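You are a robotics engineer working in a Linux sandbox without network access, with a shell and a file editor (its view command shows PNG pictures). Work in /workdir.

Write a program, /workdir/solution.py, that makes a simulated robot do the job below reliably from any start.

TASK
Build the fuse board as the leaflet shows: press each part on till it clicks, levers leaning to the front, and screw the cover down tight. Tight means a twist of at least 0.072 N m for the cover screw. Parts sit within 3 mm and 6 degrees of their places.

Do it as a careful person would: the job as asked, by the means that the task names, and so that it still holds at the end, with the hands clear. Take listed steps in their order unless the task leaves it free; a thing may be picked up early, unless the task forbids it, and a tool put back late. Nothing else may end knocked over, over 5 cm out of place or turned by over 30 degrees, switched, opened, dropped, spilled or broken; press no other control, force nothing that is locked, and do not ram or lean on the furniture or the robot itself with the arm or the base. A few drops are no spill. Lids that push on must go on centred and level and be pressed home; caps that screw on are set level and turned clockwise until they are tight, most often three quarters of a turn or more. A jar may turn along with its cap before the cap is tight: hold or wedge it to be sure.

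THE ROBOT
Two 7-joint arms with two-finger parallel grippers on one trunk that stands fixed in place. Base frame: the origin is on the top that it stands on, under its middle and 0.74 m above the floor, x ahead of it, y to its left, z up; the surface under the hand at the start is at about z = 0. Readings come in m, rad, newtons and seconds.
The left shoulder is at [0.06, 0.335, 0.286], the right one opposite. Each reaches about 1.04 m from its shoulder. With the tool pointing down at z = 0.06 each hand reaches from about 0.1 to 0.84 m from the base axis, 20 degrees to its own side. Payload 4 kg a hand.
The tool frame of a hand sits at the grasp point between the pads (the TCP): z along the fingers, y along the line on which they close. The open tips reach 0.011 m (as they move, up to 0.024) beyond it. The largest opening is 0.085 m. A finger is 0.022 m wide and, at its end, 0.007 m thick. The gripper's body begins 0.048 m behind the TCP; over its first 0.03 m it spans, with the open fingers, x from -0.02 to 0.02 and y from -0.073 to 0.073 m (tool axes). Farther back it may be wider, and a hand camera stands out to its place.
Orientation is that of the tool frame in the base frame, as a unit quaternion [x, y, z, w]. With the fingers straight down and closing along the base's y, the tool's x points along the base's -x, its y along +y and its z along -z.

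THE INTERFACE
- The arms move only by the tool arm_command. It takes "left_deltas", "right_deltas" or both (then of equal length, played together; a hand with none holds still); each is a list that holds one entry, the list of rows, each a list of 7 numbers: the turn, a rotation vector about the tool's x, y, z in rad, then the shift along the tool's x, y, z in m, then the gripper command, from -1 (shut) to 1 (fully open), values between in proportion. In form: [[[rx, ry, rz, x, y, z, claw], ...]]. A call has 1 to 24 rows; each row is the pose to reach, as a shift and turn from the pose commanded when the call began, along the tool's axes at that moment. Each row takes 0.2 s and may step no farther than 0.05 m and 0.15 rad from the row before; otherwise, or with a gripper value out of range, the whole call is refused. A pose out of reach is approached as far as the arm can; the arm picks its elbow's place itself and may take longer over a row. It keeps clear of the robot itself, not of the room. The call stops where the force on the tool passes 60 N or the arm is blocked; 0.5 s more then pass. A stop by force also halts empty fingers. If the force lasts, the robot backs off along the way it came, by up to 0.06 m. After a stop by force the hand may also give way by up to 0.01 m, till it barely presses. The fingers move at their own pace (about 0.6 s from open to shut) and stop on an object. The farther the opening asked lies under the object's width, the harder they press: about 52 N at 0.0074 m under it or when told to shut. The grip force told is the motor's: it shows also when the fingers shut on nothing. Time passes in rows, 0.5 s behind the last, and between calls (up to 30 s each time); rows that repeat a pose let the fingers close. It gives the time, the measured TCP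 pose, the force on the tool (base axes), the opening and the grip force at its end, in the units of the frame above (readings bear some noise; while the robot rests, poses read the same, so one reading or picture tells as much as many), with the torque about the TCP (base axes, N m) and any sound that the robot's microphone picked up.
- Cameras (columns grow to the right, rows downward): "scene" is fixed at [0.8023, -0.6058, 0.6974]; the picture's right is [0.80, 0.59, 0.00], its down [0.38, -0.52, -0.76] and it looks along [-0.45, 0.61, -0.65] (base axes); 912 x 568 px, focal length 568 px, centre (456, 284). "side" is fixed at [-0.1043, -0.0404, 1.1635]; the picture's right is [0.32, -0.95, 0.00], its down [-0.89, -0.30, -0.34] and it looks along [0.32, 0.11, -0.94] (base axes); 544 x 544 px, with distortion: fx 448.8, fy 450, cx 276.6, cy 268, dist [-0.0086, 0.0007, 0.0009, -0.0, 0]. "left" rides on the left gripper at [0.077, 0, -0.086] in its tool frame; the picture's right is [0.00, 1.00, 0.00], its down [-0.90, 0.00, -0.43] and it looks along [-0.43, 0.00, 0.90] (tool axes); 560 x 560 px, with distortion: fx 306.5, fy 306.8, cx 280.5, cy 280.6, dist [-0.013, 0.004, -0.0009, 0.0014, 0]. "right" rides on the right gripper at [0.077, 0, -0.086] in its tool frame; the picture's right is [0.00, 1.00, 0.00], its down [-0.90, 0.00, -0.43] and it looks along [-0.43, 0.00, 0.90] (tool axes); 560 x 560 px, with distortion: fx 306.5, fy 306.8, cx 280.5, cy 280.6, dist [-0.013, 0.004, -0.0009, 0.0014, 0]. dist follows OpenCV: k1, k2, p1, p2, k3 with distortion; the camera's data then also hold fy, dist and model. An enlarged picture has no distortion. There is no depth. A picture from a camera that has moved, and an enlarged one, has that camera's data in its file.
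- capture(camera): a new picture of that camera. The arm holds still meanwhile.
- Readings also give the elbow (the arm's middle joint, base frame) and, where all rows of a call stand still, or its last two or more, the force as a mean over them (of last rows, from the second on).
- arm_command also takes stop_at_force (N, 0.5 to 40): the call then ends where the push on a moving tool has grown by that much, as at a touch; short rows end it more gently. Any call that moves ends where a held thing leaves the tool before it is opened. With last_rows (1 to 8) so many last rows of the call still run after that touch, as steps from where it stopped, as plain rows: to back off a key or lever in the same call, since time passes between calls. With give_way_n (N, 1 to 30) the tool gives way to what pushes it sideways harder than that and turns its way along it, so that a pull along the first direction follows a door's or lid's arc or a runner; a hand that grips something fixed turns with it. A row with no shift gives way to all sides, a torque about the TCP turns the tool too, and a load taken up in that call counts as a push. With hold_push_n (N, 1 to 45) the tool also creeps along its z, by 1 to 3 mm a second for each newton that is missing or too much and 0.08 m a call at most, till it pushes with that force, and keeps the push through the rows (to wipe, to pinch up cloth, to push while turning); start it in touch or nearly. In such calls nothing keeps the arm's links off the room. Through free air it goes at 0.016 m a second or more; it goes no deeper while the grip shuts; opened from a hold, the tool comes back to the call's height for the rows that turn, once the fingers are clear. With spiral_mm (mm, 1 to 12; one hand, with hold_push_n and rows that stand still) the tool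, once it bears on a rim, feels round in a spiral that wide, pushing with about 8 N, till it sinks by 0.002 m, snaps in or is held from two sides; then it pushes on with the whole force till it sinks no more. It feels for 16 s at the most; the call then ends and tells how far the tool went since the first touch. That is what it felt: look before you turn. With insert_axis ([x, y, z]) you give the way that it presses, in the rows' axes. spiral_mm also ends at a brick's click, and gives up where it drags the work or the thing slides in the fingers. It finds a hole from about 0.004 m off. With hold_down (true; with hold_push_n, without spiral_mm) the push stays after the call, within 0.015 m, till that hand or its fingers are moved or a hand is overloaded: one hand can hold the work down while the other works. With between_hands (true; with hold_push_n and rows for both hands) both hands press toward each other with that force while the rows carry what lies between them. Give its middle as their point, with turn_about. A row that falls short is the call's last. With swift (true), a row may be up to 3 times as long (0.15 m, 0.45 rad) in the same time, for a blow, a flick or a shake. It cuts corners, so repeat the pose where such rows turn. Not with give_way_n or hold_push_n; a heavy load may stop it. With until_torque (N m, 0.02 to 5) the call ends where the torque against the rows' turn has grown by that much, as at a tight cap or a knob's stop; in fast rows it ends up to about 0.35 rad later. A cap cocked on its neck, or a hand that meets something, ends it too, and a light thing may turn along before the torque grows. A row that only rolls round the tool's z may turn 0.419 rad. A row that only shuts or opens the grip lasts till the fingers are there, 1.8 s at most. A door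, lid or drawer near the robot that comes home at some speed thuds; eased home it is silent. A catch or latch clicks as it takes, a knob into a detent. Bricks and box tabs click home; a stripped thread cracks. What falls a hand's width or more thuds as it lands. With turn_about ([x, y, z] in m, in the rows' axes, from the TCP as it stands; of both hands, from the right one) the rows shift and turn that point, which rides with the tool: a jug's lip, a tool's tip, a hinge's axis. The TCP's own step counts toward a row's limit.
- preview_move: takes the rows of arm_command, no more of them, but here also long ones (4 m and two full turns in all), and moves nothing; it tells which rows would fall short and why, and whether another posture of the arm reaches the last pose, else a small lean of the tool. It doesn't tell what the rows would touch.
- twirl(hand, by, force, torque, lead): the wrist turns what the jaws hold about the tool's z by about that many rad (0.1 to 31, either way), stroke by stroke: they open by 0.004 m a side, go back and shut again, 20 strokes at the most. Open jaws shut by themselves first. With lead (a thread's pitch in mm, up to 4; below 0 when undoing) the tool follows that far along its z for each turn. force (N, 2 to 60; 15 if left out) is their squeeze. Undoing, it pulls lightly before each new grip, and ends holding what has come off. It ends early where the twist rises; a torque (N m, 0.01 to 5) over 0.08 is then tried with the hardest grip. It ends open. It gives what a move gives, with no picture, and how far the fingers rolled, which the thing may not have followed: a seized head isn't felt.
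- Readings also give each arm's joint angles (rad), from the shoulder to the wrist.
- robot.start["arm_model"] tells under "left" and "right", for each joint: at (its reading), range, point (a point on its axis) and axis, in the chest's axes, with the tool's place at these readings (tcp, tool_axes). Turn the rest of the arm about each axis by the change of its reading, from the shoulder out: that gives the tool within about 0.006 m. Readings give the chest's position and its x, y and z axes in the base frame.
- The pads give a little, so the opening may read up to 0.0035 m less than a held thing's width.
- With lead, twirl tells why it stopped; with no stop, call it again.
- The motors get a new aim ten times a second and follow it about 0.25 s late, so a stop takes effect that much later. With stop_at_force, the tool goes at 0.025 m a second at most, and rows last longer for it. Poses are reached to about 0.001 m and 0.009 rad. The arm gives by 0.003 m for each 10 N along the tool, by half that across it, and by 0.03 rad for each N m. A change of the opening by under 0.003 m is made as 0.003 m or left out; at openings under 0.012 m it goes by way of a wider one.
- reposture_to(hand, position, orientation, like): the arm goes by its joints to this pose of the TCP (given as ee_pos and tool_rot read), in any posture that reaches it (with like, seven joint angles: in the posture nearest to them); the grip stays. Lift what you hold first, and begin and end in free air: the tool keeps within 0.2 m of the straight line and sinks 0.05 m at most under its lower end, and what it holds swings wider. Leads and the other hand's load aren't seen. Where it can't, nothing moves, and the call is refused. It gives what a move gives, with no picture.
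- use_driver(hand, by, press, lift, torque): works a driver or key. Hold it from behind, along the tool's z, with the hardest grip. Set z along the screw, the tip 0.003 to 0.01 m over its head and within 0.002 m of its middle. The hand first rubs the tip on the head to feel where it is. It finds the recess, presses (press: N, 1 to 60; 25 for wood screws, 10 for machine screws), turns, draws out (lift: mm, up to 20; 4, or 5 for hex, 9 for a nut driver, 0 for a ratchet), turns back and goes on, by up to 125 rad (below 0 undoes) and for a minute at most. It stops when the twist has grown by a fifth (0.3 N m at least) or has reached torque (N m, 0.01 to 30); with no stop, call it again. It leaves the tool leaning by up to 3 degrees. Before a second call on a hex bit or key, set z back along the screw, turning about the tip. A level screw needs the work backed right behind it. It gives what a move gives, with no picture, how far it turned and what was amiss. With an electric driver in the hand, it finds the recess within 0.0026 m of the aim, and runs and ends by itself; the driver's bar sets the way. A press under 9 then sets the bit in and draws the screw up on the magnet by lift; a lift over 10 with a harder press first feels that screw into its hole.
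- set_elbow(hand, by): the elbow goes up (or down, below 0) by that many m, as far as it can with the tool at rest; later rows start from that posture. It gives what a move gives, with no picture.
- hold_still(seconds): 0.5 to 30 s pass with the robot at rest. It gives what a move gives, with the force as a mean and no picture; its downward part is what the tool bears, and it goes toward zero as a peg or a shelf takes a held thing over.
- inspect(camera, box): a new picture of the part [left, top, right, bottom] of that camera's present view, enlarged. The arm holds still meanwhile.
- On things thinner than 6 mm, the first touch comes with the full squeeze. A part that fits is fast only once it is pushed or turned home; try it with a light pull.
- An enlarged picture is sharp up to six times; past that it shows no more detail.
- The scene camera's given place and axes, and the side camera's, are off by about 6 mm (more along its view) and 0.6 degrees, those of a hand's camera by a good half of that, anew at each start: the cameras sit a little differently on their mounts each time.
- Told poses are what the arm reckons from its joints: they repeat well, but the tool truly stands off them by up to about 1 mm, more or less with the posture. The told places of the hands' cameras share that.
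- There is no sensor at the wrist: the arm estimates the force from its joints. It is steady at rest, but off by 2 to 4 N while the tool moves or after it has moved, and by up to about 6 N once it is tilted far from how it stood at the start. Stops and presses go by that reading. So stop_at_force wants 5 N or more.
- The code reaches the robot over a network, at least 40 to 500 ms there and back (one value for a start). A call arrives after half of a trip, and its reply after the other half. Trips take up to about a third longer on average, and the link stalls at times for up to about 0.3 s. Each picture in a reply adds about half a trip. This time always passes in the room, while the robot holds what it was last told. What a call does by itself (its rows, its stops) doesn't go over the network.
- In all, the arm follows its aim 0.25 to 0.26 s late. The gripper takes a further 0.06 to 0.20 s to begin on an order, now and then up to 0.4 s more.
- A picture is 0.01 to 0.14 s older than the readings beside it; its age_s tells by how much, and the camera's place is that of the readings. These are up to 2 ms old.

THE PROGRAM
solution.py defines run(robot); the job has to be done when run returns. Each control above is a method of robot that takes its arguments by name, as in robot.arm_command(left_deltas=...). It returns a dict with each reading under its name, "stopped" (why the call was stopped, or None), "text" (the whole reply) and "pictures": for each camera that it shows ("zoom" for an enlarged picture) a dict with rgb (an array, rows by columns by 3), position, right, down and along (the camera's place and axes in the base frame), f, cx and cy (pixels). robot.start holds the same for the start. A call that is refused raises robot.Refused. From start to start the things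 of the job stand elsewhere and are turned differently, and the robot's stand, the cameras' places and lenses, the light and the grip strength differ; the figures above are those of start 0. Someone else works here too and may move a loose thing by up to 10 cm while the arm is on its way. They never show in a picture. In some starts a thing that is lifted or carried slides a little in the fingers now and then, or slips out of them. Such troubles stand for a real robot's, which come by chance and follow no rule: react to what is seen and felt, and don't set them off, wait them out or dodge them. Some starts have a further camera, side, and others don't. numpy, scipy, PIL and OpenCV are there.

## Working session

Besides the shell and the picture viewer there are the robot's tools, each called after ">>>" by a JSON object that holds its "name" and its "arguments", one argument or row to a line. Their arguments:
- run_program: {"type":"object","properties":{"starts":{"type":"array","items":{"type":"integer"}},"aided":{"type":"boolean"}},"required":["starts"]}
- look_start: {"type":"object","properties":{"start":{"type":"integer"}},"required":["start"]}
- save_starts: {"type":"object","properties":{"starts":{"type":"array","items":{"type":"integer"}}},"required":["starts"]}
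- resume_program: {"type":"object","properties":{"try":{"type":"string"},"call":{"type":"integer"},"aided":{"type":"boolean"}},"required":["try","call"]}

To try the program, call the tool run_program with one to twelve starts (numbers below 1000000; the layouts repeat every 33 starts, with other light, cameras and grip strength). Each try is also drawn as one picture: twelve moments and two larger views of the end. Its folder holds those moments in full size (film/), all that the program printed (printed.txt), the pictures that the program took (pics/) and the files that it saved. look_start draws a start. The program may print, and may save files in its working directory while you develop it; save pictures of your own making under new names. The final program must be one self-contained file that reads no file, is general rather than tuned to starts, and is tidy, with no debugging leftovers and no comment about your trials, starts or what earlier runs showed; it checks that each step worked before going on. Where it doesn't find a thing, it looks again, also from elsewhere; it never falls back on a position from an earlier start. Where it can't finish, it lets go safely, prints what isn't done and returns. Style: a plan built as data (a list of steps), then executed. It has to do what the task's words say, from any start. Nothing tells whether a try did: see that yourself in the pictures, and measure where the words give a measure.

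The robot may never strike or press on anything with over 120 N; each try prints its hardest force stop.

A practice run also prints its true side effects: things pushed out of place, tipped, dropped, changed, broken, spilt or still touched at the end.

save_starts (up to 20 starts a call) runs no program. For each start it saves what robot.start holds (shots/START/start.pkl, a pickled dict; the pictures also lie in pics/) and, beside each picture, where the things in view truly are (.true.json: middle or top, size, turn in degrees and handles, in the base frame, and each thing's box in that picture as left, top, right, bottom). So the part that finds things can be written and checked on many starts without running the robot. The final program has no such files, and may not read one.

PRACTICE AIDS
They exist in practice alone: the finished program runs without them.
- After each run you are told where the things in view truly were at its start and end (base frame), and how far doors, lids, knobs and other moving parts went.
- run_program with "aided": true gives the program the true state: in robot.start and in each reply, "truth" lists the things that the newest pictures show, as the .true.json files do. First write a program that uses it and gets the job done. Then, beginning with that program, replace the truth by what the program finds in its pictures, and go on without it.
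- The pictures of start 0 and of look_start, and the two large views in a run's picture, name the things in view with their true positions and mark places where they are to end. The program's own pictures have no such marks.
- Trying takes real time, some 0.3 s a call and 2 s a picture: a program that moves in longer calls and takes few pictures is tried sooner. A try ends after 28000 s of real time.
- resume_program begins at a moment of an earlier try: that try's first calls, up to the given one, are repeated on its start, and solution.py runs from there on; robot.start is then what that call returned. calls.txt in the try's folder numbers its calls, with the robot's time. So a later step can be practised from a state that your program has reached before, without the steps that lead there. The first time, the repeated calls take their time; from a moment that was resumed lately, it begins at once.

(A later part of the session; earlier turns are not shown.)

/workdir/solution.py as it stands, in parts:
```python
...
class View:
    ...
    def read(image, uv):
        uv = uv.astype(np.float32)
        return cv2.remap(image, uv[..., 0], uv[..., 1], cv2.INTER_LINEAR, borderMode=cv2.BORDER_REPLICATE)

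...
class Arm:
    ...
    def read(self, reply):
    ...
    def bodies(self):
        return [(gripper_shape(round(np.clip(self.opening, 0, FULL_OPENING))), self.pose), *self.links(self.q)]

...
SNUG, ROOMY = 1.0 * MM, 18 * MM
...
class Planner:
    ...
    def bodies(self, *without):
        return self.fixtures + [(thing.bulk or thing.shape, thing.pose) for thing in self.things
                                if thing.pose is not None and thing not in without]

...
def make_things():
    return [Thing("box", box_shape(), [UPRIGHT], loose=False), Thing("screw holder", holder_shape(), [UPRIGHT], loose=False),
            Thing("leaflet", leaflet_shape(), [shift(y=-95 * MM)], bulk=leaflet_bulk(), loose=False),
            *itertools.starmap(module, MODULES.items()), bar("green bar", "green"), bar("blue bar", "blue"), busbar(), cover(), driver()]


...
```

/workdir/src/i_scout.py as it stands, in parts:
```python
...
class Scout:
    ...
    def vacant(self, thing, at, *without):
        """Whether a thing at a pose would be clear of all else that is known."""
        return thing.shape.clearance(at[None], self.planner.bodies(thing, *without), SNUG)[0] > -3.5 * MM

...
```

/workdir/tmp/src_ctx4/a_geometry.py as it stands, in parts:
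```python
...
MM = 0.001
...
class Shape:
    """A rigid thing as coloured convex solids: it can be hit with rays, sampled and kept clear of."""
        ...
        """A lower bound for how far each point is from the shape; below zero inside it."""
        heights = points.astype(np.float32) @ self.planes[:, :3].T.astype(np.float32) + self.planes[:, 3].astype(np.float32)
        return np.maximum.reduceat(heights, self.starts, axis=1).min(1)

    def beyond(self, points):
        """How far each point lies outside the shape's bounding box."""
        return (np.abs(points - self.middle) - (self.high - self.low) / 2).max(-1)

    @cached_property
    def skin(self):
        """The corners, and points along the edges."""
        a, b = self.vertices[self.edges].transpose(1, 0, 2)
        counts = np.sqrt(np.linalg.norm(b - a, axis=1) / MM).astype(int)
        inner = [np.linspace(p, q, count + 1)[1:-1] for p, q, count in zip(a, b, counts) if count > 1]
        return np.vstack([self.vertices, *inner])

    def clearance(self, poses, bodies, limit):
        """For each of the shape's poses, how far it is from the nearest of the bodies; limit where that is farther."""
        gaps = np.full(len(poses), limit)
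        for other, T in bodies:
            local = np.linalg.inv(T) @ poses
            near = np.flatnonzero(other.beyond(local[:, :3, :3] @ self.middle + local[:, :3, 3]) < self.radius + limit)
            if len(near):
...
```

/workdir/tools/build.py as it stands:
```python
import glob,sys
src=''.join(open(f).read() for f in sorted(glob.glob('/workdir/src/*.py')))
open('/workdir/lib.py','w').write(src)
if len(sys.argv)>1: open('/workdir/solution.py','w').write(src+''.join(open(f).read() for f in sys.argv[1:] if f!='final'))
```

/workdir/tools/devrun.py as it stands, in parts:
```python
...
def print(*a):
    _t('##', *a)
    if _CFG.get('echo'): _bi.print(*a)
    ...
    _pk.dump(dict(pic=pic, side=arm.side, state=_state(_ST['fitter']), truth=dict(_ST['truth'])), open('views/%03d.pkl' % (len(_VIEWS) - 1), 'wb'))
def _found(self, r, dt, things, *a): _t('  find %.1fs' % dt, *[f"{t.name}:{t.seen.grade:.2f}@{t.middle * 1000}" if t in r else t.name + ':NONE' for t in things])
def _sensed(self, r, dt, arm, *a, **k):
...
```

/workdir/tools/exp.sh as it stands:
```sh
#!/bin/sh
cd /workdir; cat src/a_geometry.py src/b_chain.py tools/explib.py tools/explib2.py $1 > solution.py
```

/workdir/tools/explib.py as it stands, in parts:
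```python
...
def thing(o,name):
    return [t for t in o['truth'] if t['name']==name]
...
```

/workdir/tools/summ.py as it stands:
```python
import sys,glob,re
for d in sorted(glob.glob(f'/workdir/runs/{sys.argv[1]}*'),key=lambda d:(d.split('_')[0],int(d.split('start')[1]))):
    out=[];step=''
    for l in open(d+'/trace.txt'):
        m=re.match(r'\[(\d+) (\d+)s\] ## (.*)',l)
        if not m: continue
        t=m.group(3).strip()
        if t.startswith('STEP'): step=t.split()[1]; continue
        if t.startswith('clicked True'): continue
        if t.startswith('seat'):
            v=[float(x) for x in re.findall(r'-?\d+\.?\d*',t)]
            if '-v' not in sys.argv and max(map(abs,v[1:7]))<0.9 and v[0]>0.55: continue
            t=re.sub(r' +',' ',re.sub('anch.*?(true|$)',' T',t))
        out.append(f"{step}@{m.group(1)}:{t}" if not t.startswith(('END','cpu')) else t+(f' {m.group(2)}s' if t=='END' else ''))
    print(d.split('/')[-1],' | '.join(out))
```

```bash
cd /workdir; python - <<'EOF'
import re
p='src/a_geometry.py'; s=open(p).read()
s=s.replace('''    @cached_property
    def skin(self):''','''    @cached_property
    def envelope(self):
        """The shape with its hollows filled."""
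        return Shape([("", self.vertices[ConvexHull(self.vertices).vertices])])

    @cached_property
    def skin(self):''')
open(p,'w').write(s)
p='src/i_scout.py'; s=open(p).read()
s=s.replace('''        return thing.shape.clearance(at[None], self.planner.bodies(thing, *without), SNUG)[0] > -3.5 * MM''','''        others = [(shape.envelope, T) for shape, T in self.planner.bodies(thing, *without)]
        return thing.shape.clearance(at[None], others, SNUG)[0] > -3.5 * MM''')
open(p,'w').write(s)
EOF
echo "dict()" > tmp/cfg.txt; python tools/build.py tools/devrun.py; python -c "
import solution as s
for t in s.make_things(): print(t.name,len(t.shape.envelope.planes),len(t.grips))"; cat tools/tr.sh
```

```text
box 18 0
screw holder 14 0
left screw 30 184
right screw 30 184
leaflet 6 0
isolator 17 102
surge module 17 102
earth leakage trip 17 102
purple breaker 17 102
blue breaker 17 102
grey breaker 17 102
yellow breaker 17 102
green breaker 17 102
blank 12 102
green bar 22 82
blue bar 22 82
busbar 14 90
cover 10 18
screwdriver 74 36
#!/bin/bash
# tr.sh RUN from to : trace lines for calls from..to
awk -v a=$2 -v b=$3 '{s=$1; gsub(/\[/,"",s); if (s+0>=a && s+0<=b) print}' /workdir/runs/$1/trace.txt | sed -e 's/stopped in row \([0-9]*\).*changed by as much.*/STOP\1/' -e "s/{'stop_at_force': np.float64(\([0-9.]*\))}/saf\1/" -e "s/{'stop_at_force': \([0-9.]*\)}/saf\1/" -e 's/  */ /g' -e 's/\[ /[/g' | cut -c1-${W:-170}
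```

>>> {"name": "run_program", "arguments": {
  "starts": [0,1,2,4,6,10,13,14],
  "aided": true
}}

```text
start 0: the program ran to its end; ended at 47 s after 24 calls; force stops 0; side effects: none; picture: runs/024_start0/film.png
truly, at the start (base frame, m): fuse board cover middle [0.384, 0.505, 0.025], turned 88.0 degrees; blank module middle [0.442, -0.008, 0.036], turned -65.0 degrees; green breaker middle [0.142, -0.018, 0.041], turned -115.0 degrees; yellow breaker middle [0.206, -0.271, 0.041], turned -95.0 degrees; grey breaker middle [0.24, -0.212, 0.041], turned -66.0 degrees; blue breaker middle [0.255, -0.07, 0.041], turned -110.0 degrees; purple breaker middle [0.279, -0.138, 0.041], turned -84.0 degrees; earth leakage trip middle [0.479, -0.109, 0.018], turned -103.0 degrees; surge module middle [0.431, -0.243, 0.037], turned -104.0 degrees; main isolator middle [0.451, -0.336, 0.018], turned -152.0 degrees; busbar middle [0.157, 0.599, 0.01], turned -113.0 degrees; green terminal bar middle [0.267, -0.368, 0.008], turned -2.0 degrees; blue terminal bar middle [0.016, -0.146, 0.008], turned -44.0 degrees; cover screw middle [0.225, 0.442, 0.016], turned -90.0 degrees; cover screw middle [0.225, 0.398, 0.016], turned -90.0 degrees; green screwdriver middle [0.478, 0.198, 0.015], turned -91.0 degrees
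truly, at the end (base frame, m): fuse board cover middle [0.384, 0.505, 0.025], turned 88.0 degrees; blank module middle [0.442, -0.008, 0.036], turned -65.0 degrees; green breaker middle [0.142, -0.018, 0.041], turned -115.0 degrees; yellow breaker middle [0.206, -0.271, 0.041], turned -95.0 degrees; grey breaker middle [0.24, -0.212, 0.041], turned -66.0 degrees; blue breaker middle [0.255, -0.07, 0.041], turned -110.0 degrees; purple breaker middle [0.279, -0.138, 0.041], turned -84.0 degrees; earth leakage trip middle [0.479, -0.109, 0.018], turned -103.0 degrees; surge module middle [0.431, -0.243, 0.037], turned -104.0 degrees; main isolator middle [0.451, -0.336, 0.018], turned -152.0 degrees; busbar middle [0.157, 0.599, 0.01], turned -113.0 degrees; green terminal bar middle [0.267, -0.368, 0.008], turned -2.0 degrees; blue terminal bar middle [0.016, -0.146, 0.008], turned -44.0 degrees; leaflet middle [0.635, 0.287, 0.133], turned -97.0 degrees
CRASH

start 1: the program ran to its end; ended at 45 s after 23 calls; force stops 0; side effects: none; picture: runs/024_start1/film.png
truly, at the start (base frame, m): fuse board cover middle [0.362, 0.391, 0.025], turned -90.0 degrees; blank module middle [0.341, -0.151, 0.036], turned -87.0 degrees; green breaker middle [0.128, -0.168, 0.041], turned -99.0 degrees; yellow breaker middle [0.283, -0.331, 0.041], turned -109.0 degrees; grey breaker middle [0.125, -0.235, 0.041], turned -99.0 degrees; blue breaker middle [0.2, -0.111, 0.041], turned -71.0 degrees; purple breaker middle [0.229, -0.208, 0.041], turned -120.0 degrees; earth leakage trip middle [0.219, -0.421, 0.018], turned -146.0 degrees; surge module middle [0.372, -0.282, 0.037], turned -86.0 degrees; main isolator middle [0.455, -0.198, 0.018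], turned -32.0 degrees; busbar middle [0.098, 0.208, 0.01], turned 40.0 degrees; green terminal bar middle [0.607, -0.187, 0.008], turned -53.0 degrees; blue terminal bar middle [0.141, 0.013, 0.008], turned 5.0 degrees; cover screw middle [0.225, 0.342, 0.016], turned -90.0 degrees; cover screw middle [0.225, 0.298, 0.016], turned -90.0 degrees; leaflet middle [0.65, 0.093, 0.133], turned -91.0 degrees
truly, at the end (base frame, m): fuse board cover middle [0.362, 0.391, 0.025], turned -90.0 degrees; blank module middle [0.341, -0.151, 0.036], turned -87.0 degrees; green breaker middle [0.128, -0.168, 0.041], turned -99.0 degrees; yellow breaker middle [0.283, -0.331, 0.041], turned -109.0 degrees; grey breaker middle [0.125, -0.235, 0.041], turned -99.0 degrees; blue breaker middle [0.2, -0.111, 0.041], turned -71.0 degrees; purple breaker middle [0.229, -0.208, 0.041], turned -120.0 degrees; earth leakage trip middle [0.219, -0.421, 0.018], turned -146.0 degrees; surge module middle [0.372, -0.282, 0.037], turned -86.0 degrees; main isolator middle [0.455, -0.198, 0.018], turned -32.0 degrees; busbar middle [0.098, 0.208, 0.01], turned 40.0 degrees; green terminal bar middle [0.607, -0.187, 0.008], turned -53.0 degrees; blue terminal bar middle [0.141, 0.013, 0.008], turned 5.0 degrees; cover screw middle [0.225, 0.342, 0.016], turned -90.0 degrees; cover screw middle [0.225, 0.298, 0.016], turned -90.0 degrees; leaflet middle [0.65, 0.093, 0.133], turned -91.0 degrees
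CRASH

start 2: the program ran to its end; ended at 54 s after 32 calls; force stops 0; side effects: none; picture: runs/024_start2/film.png
truly, at the start (base frame, m): fuse board cover middle [0.412, 0.334, 0.025], turned -92.0 degrees; blank module middle [0.375, -0.196, 0.036], turned -75.0 degrees; green breaker middle [0.233, -0.275, 0.041], turned -100.0 degrees; yellow breaker middle [0.198, -0.434, 0.041], turned -94.0 degrees; grey breaker middle [0.213, -0.375, 0.041], turned -101.0 degrees; blue breaker middle [0.242, -0.199, 0.041], turned -108.0 degrees; purple breaker middle [0.188, -0.325, 0.041], turned -103.0 degrees; earth leakage trip middle [0.279, -0.537, 0.018], turned -151.0 degrees; surge module middle [0.348, -0.389, 0.037], turned -57.0 degrees; main isolator middle [0.089, -0.132, 0.018], turned -78.0 degrees; busbar middle [0.107, 0.158, 0.01], turned 146.0 degrees; green terminal bar middle [0.644, -0.378, 0.008], turned 103.0 degrees; blue terminal bar middle [0.542, -0.357, 0.008], turned -10.0 degrees; leaflet middle [0.654, -0.06, 0.133], turned -92.0 degrees; green screwdriver middle [0.49, -0.024, 0.015], turned -101.0 degrees
truly, at the end (base frame, m): fuse board cover middle [0.412, 0.334, 0.025], turned -92.0 degrees; blank module middle [0.375, -0.196, 0.036], turned -75.0 degrees; green breaker middle [0.233, -0.275, 0.041], turned -100.0 degrees; yellow breaker middle [0.198, -0.434, 0.041], turned -94.0 degrees; grey breaker middle [0.213, -0.375, 0.041], turned -101.0 degrees; blue breaker middle [0.242, -0.199, 0.041], turned -108.0 degrees; purple breaker middle [0.188, -0.325, 0.041], turned -103.0 degrees; earth leakage trip middle [0.279, -0.537, 0.018], turned -151.0 degrees; surge module middle [0.348,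 -0.389, 0.037], turned -57.0 degrees; main isolator middle [0.089, -0.132, 0.018], turned -78.0 degrees; busbar middle [0.107, 0.158, 0.01], turned 146.0 degrees; green terminal bar middle [0.644, -0.378, 0.008], turned 103.0 degrees; blue terminal bar middle [0.542, -0.357, 0.008], turned -10.0 degrees; leaflet middle [0.654, -0.06, 0.133], turned -92.0 degrees
CRASH

start 4: the program ran to its end; ended at 45 s after 24 calls; force stops 0; side effects: none; picture: runs/024_start4/film.png
truly, at the start (base frame, m): fuse board cover middle [0.394, 0.519, 0.025], turned -83.0 degrees; blank module middle [0.457, 0.025, 0.036], turned -74.0 degrees; green breaker middle [0.128, -0.06, 0.041], turned -110.0 degrees; yellow breaker middle [0.141, -0.256, 0.041], turned -100.0 degrees; grey breaker middle [0.281, -0.232, 0.041], turned -107.0 degrees; blue breaker middle [0.251, -0.06, 0.041], turned -76.0 degrees; purple breaker middle [0.157, -0.144, 0.041], turned -91.0 degrees; earth leakage trip middle [0.013, -0.152, 0.018], turned 71.0 degrees; surge module middle [0.349, -0.182, 0.037], turned -84.0 degrees; main isolator middle [0.364, -0.035, 0.018], turned -157.0 degrees; busbar middle [0.12, 0.44, 0.01], turned 68.0 degrees; green terminal bar middle [0.419, -0.258, 0.008], turned 169.0 degrees; blue terminal bar middle [0.561, -0.143, 0.008], turned 59.0 degrees; green screwdriver middle [0.466, 0.236, 0.015], turned -95.0 degrees; leaflet middle [0.629, 0.134, 0.133], turned -91.0 degrees
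truly, at the end (base frame, m): fuse board cover middle [0.394, 0.519, 0.025], turned -83.0 degrees; blank module middle [0.457, 0.025, 0.036], turned -74.0 degrees; green breaker middle [0.128, -0.06, 0.041], turned -110.0 degrees; yellow breaker middle [0.141, -0.256, 0.041], turned -100.0 degrees; grey breaker middle [0.281, -0.232, 0.041], turned -107.0 degrees; blue breaker middle [0.251, -0.06, 0.041], turned -76.0 degrees; purple breaker middle [0.157, -0.144, 0.041], turned -91.0 degrees; earth leakage trip middle [0.013, -0.152, 0.018], turned 71.0 degrees; surge module middle [0.349, -0.182, 0.037], turned -84.0 degrees; main isolator middle [0.364, -0.035, 0.018], turned -157.0 degrees; busbar middle [0.12, 0.44, 0.01], turned 68.0 degrees; green terminal bar middle [0.419, -0.258, 0.008], turned 169.0 degrees; blue terminal bar middle [0.561, -0.143, 0.008], turned 59.0 degrees
CRASH

start 6: the program ran to its end; ended at 59 s after 25 calls; force stops 0; side effects: none; picture: runs/024_start6/film.png
truly, at the start (base frame, m): fuse board cover middle [0.383, 0.41, 0.025], turned -89.0 degrees; blank module middle [0.335, -0.156, 0.036], turned -97.0 degrees; green breaker middle [0.219, -0.17, 0.041], turned -86.0 degrees; yellow breaker middle [0.184, -0.35, 0.041], turned -87.0 degrees; grey breaker middle [0.248, -0.28, 0.041], turned -115.0 degrees; blue breaker middle [0.146, -0.063, 0.041], turned -92.0 degrees; purple breaker middle [0.234, -0.21, 0.041], turned -93.0 degrees; earth leakage trip middle [0.48, -0.271, 0.018], turned -49.0 degrees; surge module middle [0.367, -0.268, 0.037], turned -99.0 degrees; main isolator middle [0.12, 0.011, 0.018], turned 137.0 degrees; busbar middle [0.215, 0.445, 0.01], turned 122.0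 degrees; green terminal bar middle [0.091, -0.233, 0.008], turned 139.0 degrees; blue terminal bar middle [0.368, -0.415, 0.008], turned -60.0 degrees; cover screw middle [0.225, 0.342, 0.016], turned -90.0 degrees; cover screw middle [0.225, 0.298, 0.016], turned -90.0 degrees; leaflet middle [0.649, 0.038, 0.133], turned -89.0 degrees
truly, at the end (base frame, m): fuse board cover middle [0.383, 0.41, 0.025], turned -89.0 degrees; blank module middle [0.335, -0.156, 0.036], turned -97.0 degrees; green breaker middle [0.219, -0.17, 0.041], turned -86.0 degrees; yellow breaker middle [0.184, -0.35, 0.041], turned -87.0 degrees; grey breaker middle [0.248, -0.28, 0.041], turned -115.0 degrees; blue breaker middle [0.146, -0.063, 0.041], turned -92.0 degrees; purple breaker middle [0.234, -0.21, 0.041], turned -93.0 degrees; earth leakage trip middle [0.48, -0.271, 0.018], turned -49.0 degrees; surge module middle [0.367, -0.268, 0.037], turned -99.0 degrees; main isolator middle [0.12, 0.011, 0.018], turned 137.0 degrees; busbar middle [0.215, 0.445, 0.01], turned 122.0 degrees; green terminal bar middle [0.091, -0.233, 0.008], turned 139.0 degrees; blue terminal bar middle [0.368, -0.415, 0.008], turned -60.0 degrees; cover screw middle [0.225, 0.342, 0.016], turned -90.0 degrees; cover screw middle [0.225, 0.298, 0.016], turned -90.0 degrees
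CRASH

start 10: the program ran to its end; ended at 45 s after 24 calls; force stops 0; side effects: none; picture: runs/024_start10/film.png
truly, at the start (base frame, m): fuse board cover middle [0.359, 0.484, 0.025], turned -93.0 degrees; blank module middle [0.294, -0.18, 0.036], turned -70.0 degrees; green breaker middle [0.133, -0.107, 0.041], turned -88.0 degrees; yellow breaker middle [0.083, -0.174, 0.041], turned -128.0 degrees; grey breaker middle [0.229, -0.263, 0.041], turned -86.0 degrees; blue breaker middle [0.238, -0.082, 0.041], turned -54.0 degrees; purple breaker middle [0.189, -0.158, 0.041], turned -104.0 degrees; earth leakage trip middle [0.193, -0.382, 0.018], turned -92.0 degrees; surge module middle [0.323, -0.301, 0.037], turned -91.0 degrees; main isolator middle [0.41, -0.139, 0.018], turned 150.0 degrees; busbar middle [0.029, 0.446, 0.01], turned -78.0 degrees; green terminal bar middle [0.478, -0.246, 0.008], turned 130.0 degrees; blue terminal bar middle [0.398, -0.044, 0.008], turned -165.0 degrees; cover screw middle [0.175, 0.392, 0.016], turned -90.0 degrees; cover screw middle [0.175, 0.348, 0.016], turned -90.0 degrees; leaflet middle [0.607, 0.121, 0.133], turned -91.0 degrees
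truly, at the end (base frame, m): fuse board cover middle [0.359, 0.484, 0.025], turned -93.0 degrees; blank module middle [0.294, -0.18, 0.036], turned -70.0 degrees; green breaker middle [0.133, -0.107, 0.041], turned -88.0 degrees; yellow breaker middle [0.083, -0.174, 0.041], turned -128.0 degrees; grey breaker middle [0.229, -0.263, 0.041], turned -86.0 degrees; blue breaker middle [0.238, -0.082, 0.041], turned -54.0 degrees; purple breaker middle [0.189, -0.158, 0.041], turned -104.0 degrees; earth leakage trip middle [0.193, -0.382, 0.018], turned -92.0 degrees; surge module middle [0.323, -0.301, 0.037], turned -91.0 degrees; main isolator middle [0.41, -0.139, 0.018], turned 150.0 degrees; busbar middle [0.029, 0.446, 0.01], turned -78.0 degrees; green terminal bar middle [0.478, -0.246, 0.008], turned 130.0 degrees; blue terminal bar middle [0.398, -0.044, 0.008], turned -165.0 degrees; cover screw middle [0.175, 0.392, 0.016], turned -90.0 degrees; cover screw middle [0.175, 0.348, 0.016], turned -90.0 degrees
CRASH

start 13: the program ran to its end; ended at 56 s after 26 calls; force stops 0; side effects: none; picture: runs/024_start13/film.png
truly, at the start (base frame, m): fuse board cover middle [0.315, 0.588, 0.025], turned -92.0 degrees; blank module middle [0.269, -0.048, 0.036], turned -81.0 degrees; green breaker middle [0.163, -0.026, 0.041], turned -87.0 degrees; yellow breaker middle [0.104, -0.176, 0.041], turned -93.0 degrees; grey breaker middle [0.079, -0.078, 0.041], turned -66.0 degrees; blue breaker middle [0.152, 0.02, 0.041], turned -89.0 degrees; purple breaker middle [0.266, 0.041, 0.041], turned -94.0 degrees; earth leakage trip middle [0.33, -0.117, 0.041], turned -104.0 degrees; surge module middle [0.309, -0.182, 0.037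], turned -90.0 degrees; main isolator middle [0.44, 0.026, 0.018], turned 103.0 degrees; busbar middle [-0.005, 0.65, 0.01], turned 90.0 degrees; green terminal bar middle [0.389, -0.295, 0.008], turned 84.0 degrees; blue terminal bar middle [0.505, -0.093, 0.008], turned -164.0 degrees; cover screw middle [0.175, 0.492, 0.016], turned -90.0 degrees; cover screw middle [0.175, 0.448, 0.016], turned -90.0 degrees; leaflet middle [0.578, 0.344, 0.133], turned -91.0 degrees
truly, at the end (base frame, m): fuse board cover middle [0.315, 0.588, 0.025], turned -92.0 degrees; blank module middle [0.269, -0.048, 0.036], turned -81.0 degrees; green breaker middle [0.163, -0.026, 0.041], turned -87.0 degrees; yellow breaker middle [0.104, -0.176, 0.041], turned -93.0 degrees; grey breaker middle [0.079, -0.078, 0.041], turned -66.0 degrees; blue breaker middle [0.152, 0.02, 0.041], turned -89.0 degrees; purple breaker middle [0.266, 0.041, 0.041], turned -94.0 degrees; earth leakage trip middle [0.33, -0.117, 0.041], turned -104.0 degrees; surge module middle [0.309, -0.182, 0.037], turned -90.0 degrees; main isolator middle [0.44, 0.026, 0.018], turned 103.0 degrees; busbar middle [-0.005, 0.65, 0.01], turned 90.0 degrees; green terminal bar middle [0.389, -0.295, 0.008], turned 84.0 degrees; blue terminal bar middle [0.505, -0.093, 0.008], turned -164.0 degrees; cover screw middle [0.175, 0.492, 0.016], turned -90.0 degrees; cover screw middle [0.175, 0.448, 0.016], turned -90.0 degrees; leaflet middle [0.578, 0.344, 0.133], turned -91.0 degrees
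CRASH

start 14: the program ran to its end; ended at 45 s after 24 calls; force stops 0; side effects: none; picture: runs/024_start14/film.png
truly, at the start (base frame, m): fuse board cover middle [0.453, 0.533, 0.025], turned 9.0 degrees; blank module middle [0.398, -0.117, 0.036], turned -103.0 degrees; green breaker middle [0.231, -0.087, 0.041], turned -85.0 degrees; yellow breaker middle [0.203, -0.28, 0.041], turned -78.0 degrees; grey breaker middle [0.107, -0.058, 0.041], turned -116.0 degrees; blue breaker middle [0.273, -0.045, 0.041], turned -97.0 degrees; purple breaker middle [0.333, -0.171, 0.041], turned -78.0 degrees; earth leakage trip middle [0.399, -0.018, 0.018], turned -43.0 degrees; surge module middle [0.359, -0.23, 0.037], turned -73.0 degrees; main isolator middle [0.122, -0.189, 0.018], turned 61.0 degrees; busbar middle [0.131, 0.547, 0.01], turned 83.0 degrees; green terminal bar middle [0.487, -0.059, 0.008], turned 97.0 degrees; blue terminal bar middle [0.52, -0.175, 0.008], turned -153.0 degrees; cover screw middle [0.225, 0.442, 0.016], turned -90.0 degrees; cover screw middle [0.225, 0.398, 0.016], turned -90.0 degrees; leaflet middle [0.629, 0.185, 0.133], turned -90.0 degrees
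truly, at the end (base frame, m): fuse board cover middle [0.453, 0.533, 0.025], turned 9.0 degrees; blank module middle [0.398, -0.117, 0.036], turned -103.0 degrees; green breaker middle [0.231, -0.087, 0.041], turned -85.0 degrees; yellow breaker middle [0.203, -0.28, 0.041], turned -78.0 degrees; grey breaker middle [0.107, -0.058, 0.041], turned -116.0 degrees; blue breaker middle [0.273, -0.045, 0.041], turned -97.0 degrees; purple breaker middle [0.333, -0.171, 0.041], turned -78.0 degrees; earth leakage trip middle [0.399, -0.018, 0.018], turned -43.0 degrees; surge module middle [0.359, -0.23, 0.037], turned -73.0 degrees; main isolator middle [0.122, -0.189, 0.018], turned 61.0 degrees; busbar middle [0.131, 0.547, 0.01], turned 83.0 degrees; green terminal bar middle [0.487, -0.059, 0.008], turned 97.0 degrees; blue terminal bar middle [0.52, -0.175, 0.008], turned -153.0 degrees; leaflet middle [0.629, 0.185, 0.133], turned -90.0 degrees
CRASH
```

```bash
cd /workdir; tail -22 runs/024_start0/trace.txt | cut -c1-200
```

```text
[22 45s]   l mv 12  [520.5 218.6 501.1] F [ 0.1 -1.3  1.1] op 85.1 g 0.1 q [-0.1  0.2 -0.4  1.1 -0.   1.5  1.6]
[23 46s]   l mv 3  [520.4 238.6 509.5] F [-0.3  0.7  1.2] op 85.1 g 0.1
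[24 46s]   look left 7
[24 46s]   find 0.6s leaflet:0.48@[616.8 286.5 132.5]
[24 46s] ## CRASH Traceback (most recent call last):
  File "solution.py", line 2059, in run
    print('STEP', i, label); _carry(f, action, arguments)
                             ~~~~~~^^^^^^^^^^^^^^^^^^^^^^
  File "solution.py", line 1960, in carry_out
    return action(fitter, **arguments)
  File "solution.py", line 1903, in survey
    self.scout.survey()
    ~~~~~~~~~~~~~~~~~^^
  File "solution.py", line 1523, in survey
    self.find(group, areas, [view for _, view in views], fallen=False)
    ~~~~~~~~~^^^^^^^^^^^^^^^^^^^^^^^^^^^^^^^^^^^^^^^^^^^^^^^^^^^^^^^^^
  File "solution.py", line 2007, in new
    t = _tm.process_time(); r = old(self, *a, **k); after(self, r, _tm.process_time() - t, *a, **k); return r
                                                    ~~~~~^^^^^^^^^^^^^^^^^^^^^^^^^^^^^^^^^^^^^^^^^^
TypeError: _found() got an unexpected keyword argument 'fallen'

[24 46s] ## cpu 8 wall 56 mem 295
```

```bash
cd /workdir; sed -i 's/def _found(self, r, dt, things, \*a):/def _found(self, r, dt, things, *a, **k):/' tools/devrun.py; python tools/build.py tools/devrun.py; python -m pyflakes lib.py 2>&1 | head
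```

```text
python3.13: No module named pyflakes
```

>>> {"name": "run_program", "arguments": {
  "starts": [0],
  "aided": true
}}

```text
start 0: the program ran to its end; ended at 560 s after 265 calls; force stops 0; side effects: cu surge is still touched; picture: runs/025_start0/film.png
truly, at the start (base frame, m): fuse board cover middle [0.384, 0.505, 0.025], turned 88.0 degrees; blank module middle [0.442, -0.008, 0.036], turned -65.0 degrees; green breaker middle [0.142, -0.018, 0.041], turned -115.0 degrees; yellow breaker middle [0.206, -0.271, 0.041], turned -95.0 degrees; grey breaker middle [0.24, -0.212, 0.041], turned -66.0 degrees; blue breaker middle [0.255, -0.07, 0.041], turned -110.0 degrees; purple breaker middle [0.279, -0.138, 0.041], turned -84.0 degrees; earth leakage trip middle [0.479, -0.109, 0.018], turned -103.0 degrees; surge module middle [0.431, -0.243, 0.037], turned -104.0 degrees; main isolator middle [0.451, -0.336, 0.018], turned -152.0 degrees; busbar middle [0.157, 0.599, 0.01], turned -113.0 degrees; green terminal bar middle [0.267, -0.368, 0.008], turned -2.0 degrees; blue terminal bar middle [0.016, -0.146, 0.008], turned -44.0 degrees; cover screw middle [0.225, 0.442, 0.016], turned -90.0 degrees; cover screw middle [0.225, 0.398, 0.016], turned -90.0 degrees; green screwdriver middle [0.478, 0.198, 0.015], turned -91.0 degrees
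truly, at the end (base frame, m): fuse board cover middle [0.384, 0.505, 0.025], turned 88.0 degrees; blank module middle [0.442, -0.008, 0.036], turned -65.0 degrees; green breaker middle [0.142, -0.018, 0.041], turned -115.0 degrees; yellow breaker middle [0.206, -0.271, 0.041], turned -95.0 degrees; grey breaker middle [0.24, -0.212, 0.041], turned -66.0 degrees; blue breaker middle [0.255, -0.07, 0.041], turned -110.0 degrees; purple breaker middle [0.279, -0.138, 0.041], turned -84.0 degrees; earth leakage trip middle [0.479, -0.109, 0.018], turned -103.0 degrees; surge module middle [0.305, 0.133, 0.137], turned -90.0 degrees; main isolator middle [0.305, 0.108, 0.051], turned -90.0 degrees; busbar middle [0.157, 0.599, 0.01], turned -113.0 degrees; green terminal bar middle [0.381, 0.243, 0.043], turned 90.0 degrees; blue terminal bar middle [0.381, 0.127, 0.043], turned 91.0 degrees; green screwdriver middle [0.478, 0.198, 0.015], turned -91.0 degrees; leaflet middle [0.635, 0.287, 0.133], turned -97.0 degrees
STUCK it went wrong too often
```

```bash
cd /workdir; python tools/summ.py 025 -v; grep -n "STEP" runs/025_start0/trace.txt; W=230 tools/tr.sh 025_start0 45 110
```

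```text
025_start0 1@86:seat 0.81 [-0. -0. 0.7] [-0.1 0.1 0. ] T [ 0.3 -0.5 0.1] | 2@135:seat 0.74 [ 0.1 -0. 0.6] [ 0.1 -0.1 0.6] T [ 0.3 -0.4 0.1] | 3@171:seat 0.69 [-0.9 0.2 0.4] [ 0.1 -3.2 0. ] T [-3.6 0.6 1. ] | 4@194:the surge module met something 77 mm above its place | 4@207:the surge module met something 75 mm above its place | 4@224:the surge module met something 76 mm above its place | 4@237:the surge module met something 77 mm above its place | 4@250:the surge module met something 76 mm above its place | 4@265:the surge module met something 77 mm above its place | 4@265:STUCK it went wrong too often | cpu 94 wall 643 mem 320
1:[0 0s] ## STEP 0 find everything
57:[43 113s] ## STEP 1 press on the green bar
112:[86 207s] ## STEP 2 press on the blue bar
176:[135 310s] ## STEP 3 press on the isolator
224:[171 386s] ## STEP 4 press on the surge module
[45 128s] r mv 3 [298.8 -370.3 88.2] F [1.2 0. -2. ] op 45.1 g 0.2
[45 128s] approach 0.4s ('right', 25, 0.16, 20)
[46 128s] look right 14
[46 128s] find 0.4s green bar:0.70@[266.7 -369.5 8. ]
[47 129s] r mv 1 [299.4 -370.7 89.2] F [0.5 -1.6 -1.8] op 45.1 g 0.0
[48 133s] r mv 16 saf9 [299.7 -369.9 27.6] F [-0.1 -1.4 1.1] op 45.1 g 0.1
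[49 135s] r mv 2 [299.7 -370. 27.9] F [-0.3 -1.7 0.9] op 25.3 g 51.4
[50 137s] r mv 5 [299.1 -369.7 88.3] F [-0.1 -0.9 -4.3] op 25.3 g 52.0
[51 137s] look right 15
[51 137s] in hand 0.2s green bar support 0.73 [0.4 -1. 0.9] [-0. 0.2 -0.4]
[52 141s] r mv 11 [363.4 -224.8 174.2] F [-0.1 0.4 -2.3] op 24.9 g 52.0 q [-0.3 0.8 -0.5 1.6 -0.1 1.5 -1.6]
[53 143s] r mv 10 [414.8 -105.2 244.2] F [-0.6 -0.1 -1.5] op 24.9 g 52.2 q [-0.1 0.7 -0.3 1.6 -0.6 1.5 -2.6]
[54 146s] l mv 11 [490.5 171.6 392.9] F [-0.1 0.8 -0.2] op 29.3 g 0.1 q [0.6 -0.1 0.4 2. -0.6 0.7 1.5]
[55 149s] l mv 8 [407.9 -4.5 299.4] F [-0.6 1.5 0.8] op 29.3 g 0.1 q [0.7 0.1 0.3 2. -0.9 0.7 2.4]
[56 150s] r mv 1 [414.7 -105.5 244. ] F [-0.5 -0.1 -1.6] op 24.9 g 51.8
[57 150s] look right 16
[57 150s] in hand 0.3s green bar support 0.82 [-0.1 0.3 2. ] [0.3 0.1 -0.4]
[58 150s] look left 17
[59 152s] l mv 1 [405.3 -4.4 297.4] F [-0.1 -0.7 1.3] op 29.3 g 0.0
[60 157s] l mv 19 saf9 [419.7 -51.7 239.5] F [0. 0.6 1.3] op 29.3 g 0.1
[61 159s] l mv 2 [419.5 -51.5 240.3] F [-1. 0.3 -0.8] op 9.2 g 51.9
[62 160s] r mv 2 [414.7 -105.6 244.1] F [0.7 0.1 -1. ] op 44.9 g 0.1
[63 162s] r mv 5 [449.3 -153.2 291. ] F [1.1 2.5 -3.4] op 44.9 g 0.2
[64 165s] r mv 11 [558.1 -271. 339.1] F [0.1 -0.1 -1.9] op 44.9 g 0.1 q [-0.3 0.5 -0.4 1.2 -0.2 1.5 -1.6]
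[65 168s] r mv 12 [621.3 -435.3 515.9] F [0.6 2.5 -0.8] op 44.9 g 0.0 q [-0.5 0.3 -0.6 1. 0.2 1.3 -0.2]
[66 169s] r mv 2 [623.6 -447.4 535.1] F [0. -0.3 -0.5] op 44.9 g 0.0
[67 173s] l mv 11 [392.2 22.6 234.5] F [0.2 -1.5 0.8] op 8.8 g 51.7 q [0.9 0.3 0.6 2. -0.9 0.8 1.1]
[68 176s] l mv 11 [381.2 131.3 231.4] F [0.2 -1.1 0.9] op 8.8 g 51.4 q [1.1 0.3 1. 2. -0.5 1. -0.4]
[69 179s] l mv 14 [381.9 235.8 133.6] F [-0.4 0.1 1. ] op 8.8 g 51.6 q [1.1 0.5 1.1 2.2 -0.6 0.9 -1.2]
[70 179s] look left 18
[70 179s] in hand 0.3s green bar support 0.77 [-1.4 0.2 -0.1] [0.1 -0.2 0.1]
[71 184s] r mv 11 [545.3 -204.5 372. ] F [-0.3 -1.9 -1.6] op 84.7 g 0.0 q [0.1 0.6 -0.4 0.8 0.2 1.9 -1.8]
[72 186s] r mv 11 [465.7 38.7 210.8] F [0.8 0.9 -1.7] op 84.7 g 0.0 q [0.1 0.7 -0.4 1.5 -0.6 1.1 -2.8]
[73 188s] r mv 4 [445.4 106.3 165.6] F [0.6 1.5 -1.6] op 84.7 g 0.1
[73 188s] helper ('right', array([0.8, 0.1, -0.6]))
[74 188s] look left 19
[74 188s] in hand 0.3s green bar support 0.76 [-1.5 0.3 0. ] [0.1 -0.2 0.1]
[75 188s] look right 20
[75 188s] gauge 0.78 [-2. 1.3 60.9] [-0. -0.2 0. ] anch [0.5 1.1 0.4] [-1.3 -0.3 0.3] true [-1.7 1.5 60.1]
[76 191s] l mv 1 [380.6 233.5 132.2] F [1.3 0.5 0.3] op 8.8 g 51.9
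[77 195s] l mv 13 saf9 [380.4 233.7 83.1] F [0.1 -0.3 0.6] op 8.8 g 52.1
[78 195s] look left 21
[78 195s] in hand 0.3s green bar support 0.74 [-1.9 0.4 0.3] [0. -0.3 0. ]
[79 195s] look right 22
[79 195s] gauge 0.76 [-0.2 -0. 10.7] [-0.2 -0.1 0.1] anch [0.1 1.5 0.7] [-1.2 -0.3 0.5] true [0.3 0.5 10.1]
[80 199s] l mv 6 saf7 [380.7 233.8 74.5] F [-0.8 0.1 1.9] op 8.8 g 51.5 STOP6
[81 201s] l mv 11 saf22.400000000000002 [380.9 233.5 74.5] F [-0.5 -0.2 3.1] op 8.8 g 51.4 STOP8
[82 204s] l mv 15 saf33.199999999999996 [380.3 233.3 73.1] F [0.6 0.2 0.4] op 8.8 g 52.2 heard: snap STOP11
[83 205s] l mv 2 [380.2 233.3 73. ] F [0.4 0. 0.4] op 16.1 g 0.0
[84 207s] l mv 4 [380.6 233.5 132.9] F [-0.3 -0.7 -0.9] op 16.1 g 0.1
[85 207s] look left 23
[86 207s] look right 24
[86 207s] ## seat 0.81 [-0. -0. 0.7] [-0.1 0.1 0. ] anch [0.7 1.5 0.7] [-1.3 -0.3 0.4] true [0.3 -0.5 0.1]
[86 207s] ## STEP 2 press on the blue bar
[87 213s] r mv 11 [596.1 -42.5 267.4] F [-1.8 1.9 -2.1] op 84.7 g 0.0 q [-0.1 0.6 -0.5 1.5 -0.4 0.8 -1.8]
[88 216s] r mv 11 [659.5 -302.1 427.3] F [0.9 1. 0.1] op 84.7 g 0.1 q [-0.4 0.4 -0.6 1.1 0.1 1.2 -0.8]
[89 218s] r mv 6 [623.1 -448.2 534.5] F [-0.3 -0.9 0.4] op 84.7 g 0.0
[90 225s] l mv 22 [314.2 -53.4 271.2] F [0. 0.7 1. ] op 44.9 g 0.1 q [1.8 0.6 0.9 1.5 0. 1.2 -1.1]
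[91 229s] l mv 14 [36.4 -166.7 86. ] F [-0.9 -0.2 0.8] op 44.9 g 0.1 q [1.8 0.7 0.4 1.6 -0.3 0.8 -0.6]
[91 229s] approach 1.2s ('left', 25, 0.0, 0)
[92 229s] look left 25
[92 229s] find 0.4s blue bar:0.83@[14.9 -145.2 8. ]
[93 231s] l mv 1 [34.4 -165.6 87.2] F [0.9 0.1 -0.4] op 44.9 g 0.0
[94 235s] l mv 16 saf9 [35.2 -164.9 25.4] F [-0.5 -1. 1.6] op 44.9 g 0.0
[95 237s] l mv 2 [35.2 -165. 25.8] F [-0.2 -0.8 1.7] op 25.3 g 52.0
[96 239s] l mv 5 [35.2 -164.3 86.3] F [0.4 -0.2 -1.3] op 25.3 g 51.8
[97 239s] look left 26
[97 239s] in hand 0.2s blue bar support 0.83 [0.5 0.8 1.9] [-0.3 0.2 0.4]
[98 243s] l mv 12 [450.1 -135.3 239.6] F [-0.8 0. -1.5] op 25.3 g 51.7 q [0.6 0.7 0.2 1.4 -1. 1.2 -0.1]
[99 246s] r mv 11 [414.3 -223.7 313.2] F [1.3 1.3 -1.8] op 28.8 g 0.1 q [-1. 0.4 -0.8 1.9 -0.6 1.2 0.2]
[100 247s] l mv 1 [449.9 -135.3 239.2] F [-0.7 0.3 -1.3] op 25.3 g 52.0
[101 247s] look left 27
[101 247s] in hand 0.2s blue bar support 0.80 [-0.7 1.4 4. ] [-0.2 1.2 0.6]
[102 247s] look right 28
[103 249s] r mv 1 [416.9 -225. 312.3] F [-1. 3.1 -0.2] op 28.8 g 0.1
[104 254s] r mv 19 saf9 [418.1 -170.7 259.9] F [1.1 2.3 1. ] op 28.8 g 0.0
[105 256s] r mv 2 [418.1 -170.2 260.1] F [0.1 2.2 0.5] op 9.2 g 51.7
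[106 257s] l mv 2 [450.1 -135.4 239.1] F [-0.9 0.1 0.2] op 44.9 g 0.1
[107 259s] l mv 5 [469.2 -85.2 292.5] F [-1. 0.2 -0.3] op 44.9 g 0.0
[108 262s] l mv 11 [581.3 306.8 470.3] F [0. 0.2 -0.3] op 44.9 g 0.0 q [0.4 0.3 0.6 1.1 -0.3 1.5 -0. ]
[109 264s] l mv 5 [621.9 448.2 534.8] F [0.7 0.7 -0.3] op 44.9 g 0.1
[110 267s] r mv 11 [391.8 40.1 168. ] F [-0.8 1.4 -1.6] op 8.8 g 52.0 q [0.1 0.6 -0.7 1.8 0. 0.7 0.4]
```

```bash
cd /workdir; W=230 tools/tr.sh 025_start0 136 196
```

```text
[136 319s] l mv 16 [182.4 -31.7 447.8] F [0.7 0.1 -0.7] op 84.7 g 0.1 q [1.2 0.2 -0.3 1.3 0.3 1.7 1.8]
[137 323s] l mv 13 [359.9 11.2 552.8] F [-0.9 -1.3 0.6] op 84.7 g 0.0 q [0.9 0.1 0. 1. 0.1 1.6 1. ]
[138 326s] l mv 12 [600.7 303.3 540.5] F [0. -0.3 0.5] op 84.7 g 0.1 q [0.4 0.2 0.5 1. -0.2 1.4 0.4]
[139 328s] l mv 5 [622.1 448.6 536.3] F [1.2 -0.6 0.9] op 84.7 g 0.0
[140 331s] r mv 13 [447.6 -306.6 125.7] F [1.1 3.5 -0.1] op 60.5 g 0.0 q [-1.2 1.1 -1.1 2. 0.1 0.7 1.5]
[141 333s] r mv 6 [437.4 -369.4 82.6] F [0.5 4.4 -1.2] op 60.5 g 0.0
[141 333s] approach 2.3s ('right', 45, 0.36, 60)
[142 333s] look right 38
[142 333s] find 0.7s isolator:0.76@[451.8 -337.1 17.8]
[143 335s] r mv 1 [437. -369.3 82.7] F [1.9 5.9 -0.8] op 60.5 g 0.1
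[144 339s] r mv 15 saf9 [437.3 -369.6 22.3] F [2.3 4.1 -0.3] op 60.5 g 0.1
[145 341s] r mv 2 [437.2 -369.6 22.3] F [1.2 3.7 0.1] op 45.1 g 51.5
[146 343s] r mv 5 [436.5 -369. 83.1] F [1.3 2.1 -4.9] op 45.1 g 51.7
[147 343s] look right 39
[147 343s] in hand 0.4s isolator support 0.86 [-1.1 -1.1 0.3] [-0.6 -0.2 0.4]
[148 348s] r mv 17 [449.9 -157.9 197.4] F [-0.3 -0.1 -3.3] op 45.1 g 51.5 q [-0.6 0.6 -0.8 1.9 -0.4 0.8 0.1]
[149 352s] r mv 17 [306.3 101.6 177.9] F [0.1 0.9 -1.4] op 45.1 g 51.4 q [0.8 0.4 -0. 2. -0.8 0.5 -1.7]
[150 352s] look right 40
[150 352s] in hand 0.5s isolator support 0.84 [-1.9 0.3 0.8] [-0.5 0.3 0.3]
[151 357s] l mv 11 [409.3 237.4 239.6] F [0.2 -0.2 1.4] op 84.7 g 0.1 q [0.2 0.4 0.4 1.7 -0.5 1.4 1.1]
[152 358s] l mv 3 [372.4 199.9 186.2] F [-0.3 0.3 0.4] op 84.7 g 0.0
[152 358s] helper ('left', array([0.3, -0.5, -0.8]))
[153 358s] look right 41
[153 358s] in hand 0.6s isolator support 0.85 [-1.8 0.4 0.9] [-0.5 0.3 0.3]
[154 358s] look left 42
[154 358s] gauge 0.82 [-2.9 0.4 92.6] [-0.2 0.4 0.1] anch [-1.7 -0.5 0.2] [1.5 0.7 0.9] true [-2.6 0.6 92. ]
[155 362s] r mv 1 [305.5 102.5 177.6] F [-1. 1.4 -4.2] op 45.1 g 51.5
[156 363s] r mv 1 [305.4 101.1 177.5] F [1.9 2.4 -2.7] op 45.1 g 51.6
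[157 364s] r mv 1 [306. 102. 177.8] F [0.8 2. -3. ] op 45.1 g 51.3
[158 365s] r mv 1 [305.8 102.5 177. ] F [2. 2.8 -2.8] op 45.1 g 51.4
[159 366s] r mv 1 [305.5 101.1 177.5] F [0.8 1.8 -3.7] op 45.1 g 51.9
[160 370s] r mv 17 saf9 [305.3 101.8 113.5] F [0.7 0.5 -3. ] op 45.1 g 51.7
[161 371s] r mv 1 saf9 [305.4 99.5 110.4] F [1.8 1.6 -2.5] op 45.1 g 51.2
[162 373s] r mv 4 saf9 [305.5 98.9 95.6] F [0.8 -0.3 -0.8] op 45.1 g 51.6
[163 373s] look right 43
[163 373s] in hand 0.4s isolator support 0.82 [-1.8 0.6 0.7] [-0.5 0.5 0.4]
[164 373s] look left 44
[164 373s] gauge 0.81 [0.4 -0.1 9.8] [-0. -0.1 -0.3] anch [-1.6 -0.6 -0.2] [1.4 0.6 0.6] true [0.4 -0.4 10. ]
[165 377s] r mv 5 saf7 [306. 99.7 91.4] F [0.2 2.8 -0.9] op 45.1 g 51.2 STOP5
[166 379s] r mv 10 saf21.2 [305.9 100.4 89.1] F [-0.7 2. -0.8] op 45.1 g 51.4 STOP8
[167 383s] r mv 15 saf33.099999999999994 [305.9 100.5 86.1] F [0.6 2.7 -3. ] op 45.1 g 51.7 heard: snap STOP15
[168 385s] r mv 2 [305.2 99.9 86.2] F [1. 0.3 -0.7] op 51.9 g 0.0
[169 386s] r mv 4 [305.1 99.7 145.8] F [-0.4 0.8 -1.8] op 51.9 g 0.2
[170 386s] look right 45
[171 386s] look left 46
[171 386s] ## seat 0.69 [-0.9 0.2 0.4] [0.1 -3.2 0. ] anch [-0.7 -0.6 0.3] [1.5 0.6 0.8] true [-3.6 0.6 1. ]
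[171 386s] ## STEP 4 press on the surge module
[172 392s] l mv 11 [583.5 410.4 483.2] F [0.1 0.6 0.4] op 84.7 g 0.0 q [0.2 0.2 0.6 1.2 -0.3 1.3 0.3]
[173 394s] l mv 3 [622.7 449.3 535.1] F [0.7 -0.5 -0.2] op 84.7 g 0.1
[174 396s] r mv 11 [365.4 -62. 139.9] F [-0.8 0.8 -2.5] op 60.1 g 0.0 q [0.3 0.5 -0.2 1.9 -0.3 0.9 -0.4]
[175 400s] r mv 11 [427.3 -224.6 135.3] F [0.3 0.4 -2.3] op 60.1 g 0.0 q [-0. 0.5 -0.4 1.9 0.2 0.8 0.7]
[176 401s] r mv 2 [433.1 -237.8 134.5] F [-0.9 -0.2 -0.1] op 60.1 g 0.0
[176 401s] approach 0.2s ('right', 45, 0.3, 0)
[177 401s] look right 47
[177 401s] find 0.6s surge module:0.71@[431.2 -244. 37.2]
[178 403s] r mv 1 [432.3 -238.4 134.8] F [-1.7 -0.3 -1.7] op 60.1 g 0.0
[179 407s] r mv 16 saf9 [432.6 -238.6 73.8] F [0.9 -1.3 1.9] op 60.1 g 0.1
[180 408s] r mv 2 [432.7 -238.5 74.1] F [0.3 -1.9 1.8] op 44.9 g 51.6
[181 410s] r mv 5 [432.4 -238.3 134.5] F [0.7 -2.6 -3.3] op 44.9 g 51.0
[182 410s] look right 48
[182 410s] in hand 0.3s surge module support 0.81 [-0.2 -0.4 0.3] [-0.2 0. 0.2]
[183 415s] r mv 16 [304.8 139.3 173.3] F [-0.2 -0.9 -1.3] op 44.9 g 51.5 q [0.8 0.7 -0.5 1.4 0.4 1.1 0.2]
[184 415s] look right 49
[184 415s] in hand 0.3s surge module support 0.86 [-0. -0.3 1. ] [-0.1 0. 0.2]
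[185 421s] l mv 11 [239.2 631.1 657.4] F [1.2 0.7 0.5] op 84.7 g 0.0 q [-0.2 -0.3 0.9 1.2 -0.4 1.5 -0.2]
[186 426s] l mv 19 [481.9 370.5 420. ] F [-0.9 0.3 0.9] op 84.7 g 0.0 q [-0.1 0.3 0.5 1.3 -0.5 1.7 -1.4]
[187 429s] l mv 11 [447.1 180.8 157.3] F [-1.2 -0.3 0.8] op 84.7 g 0.0 q [0.2 0.9 0.3 1.3 -0.6 1.8 -1.8]
[187 429s] helper ('left', array([0.4, -0.6, -0.7]))
[188 429s] look right 50
[188 429s] in hand 0.3s surge module support 0.85 [0. -0.3 1. ] [-0.1 -0. 0.2]
[189 429s] look left 51
[189 429s] gauge 0.81 [-3.2 -0.3 91.6] [0. -0.2 0.3] anch [-1.1 -0.1 0. ] [1.7 0.9 0.6] true [-2.6 -0.4 90.9]
[190 432s] r mv 1 [304.6 137.9 174. ] F [-2. -0.1 -0.6] op 44.9 g 51.5
[191 433s] r mv 1 [305.5 138.7 173.8] F [-0.2 -0.5 -1.1] op 44.9 g 51.5
[192 434s] r mv 1 [305.3 138.5 173.4] F [-1.1 -0.9 -1.8] op 44.9 g 51.4
[193 436s] r mv 16 saf9 [305.3 138.6 158.6] F [0.2 -0.2 1. ] op 44.9 g 51.8 STOP6
[194 437s] r mv 1 [304.7 138.2 173.3] F [-0.4 -1.8 -2.3] op 44.9 g 51.5
[194 437s] ## the surge module met something 77 mm above its place
[195 438s] l mv 2 [447.1 180.8 157.6] F [-1.4 -0.2 0.7] op 84.7 g 0.1
[196 439s] r mv 2 [304.9 138.5 173.3] F [-0.5 -1.6 -2.2] op 44.9 g 51.2
```

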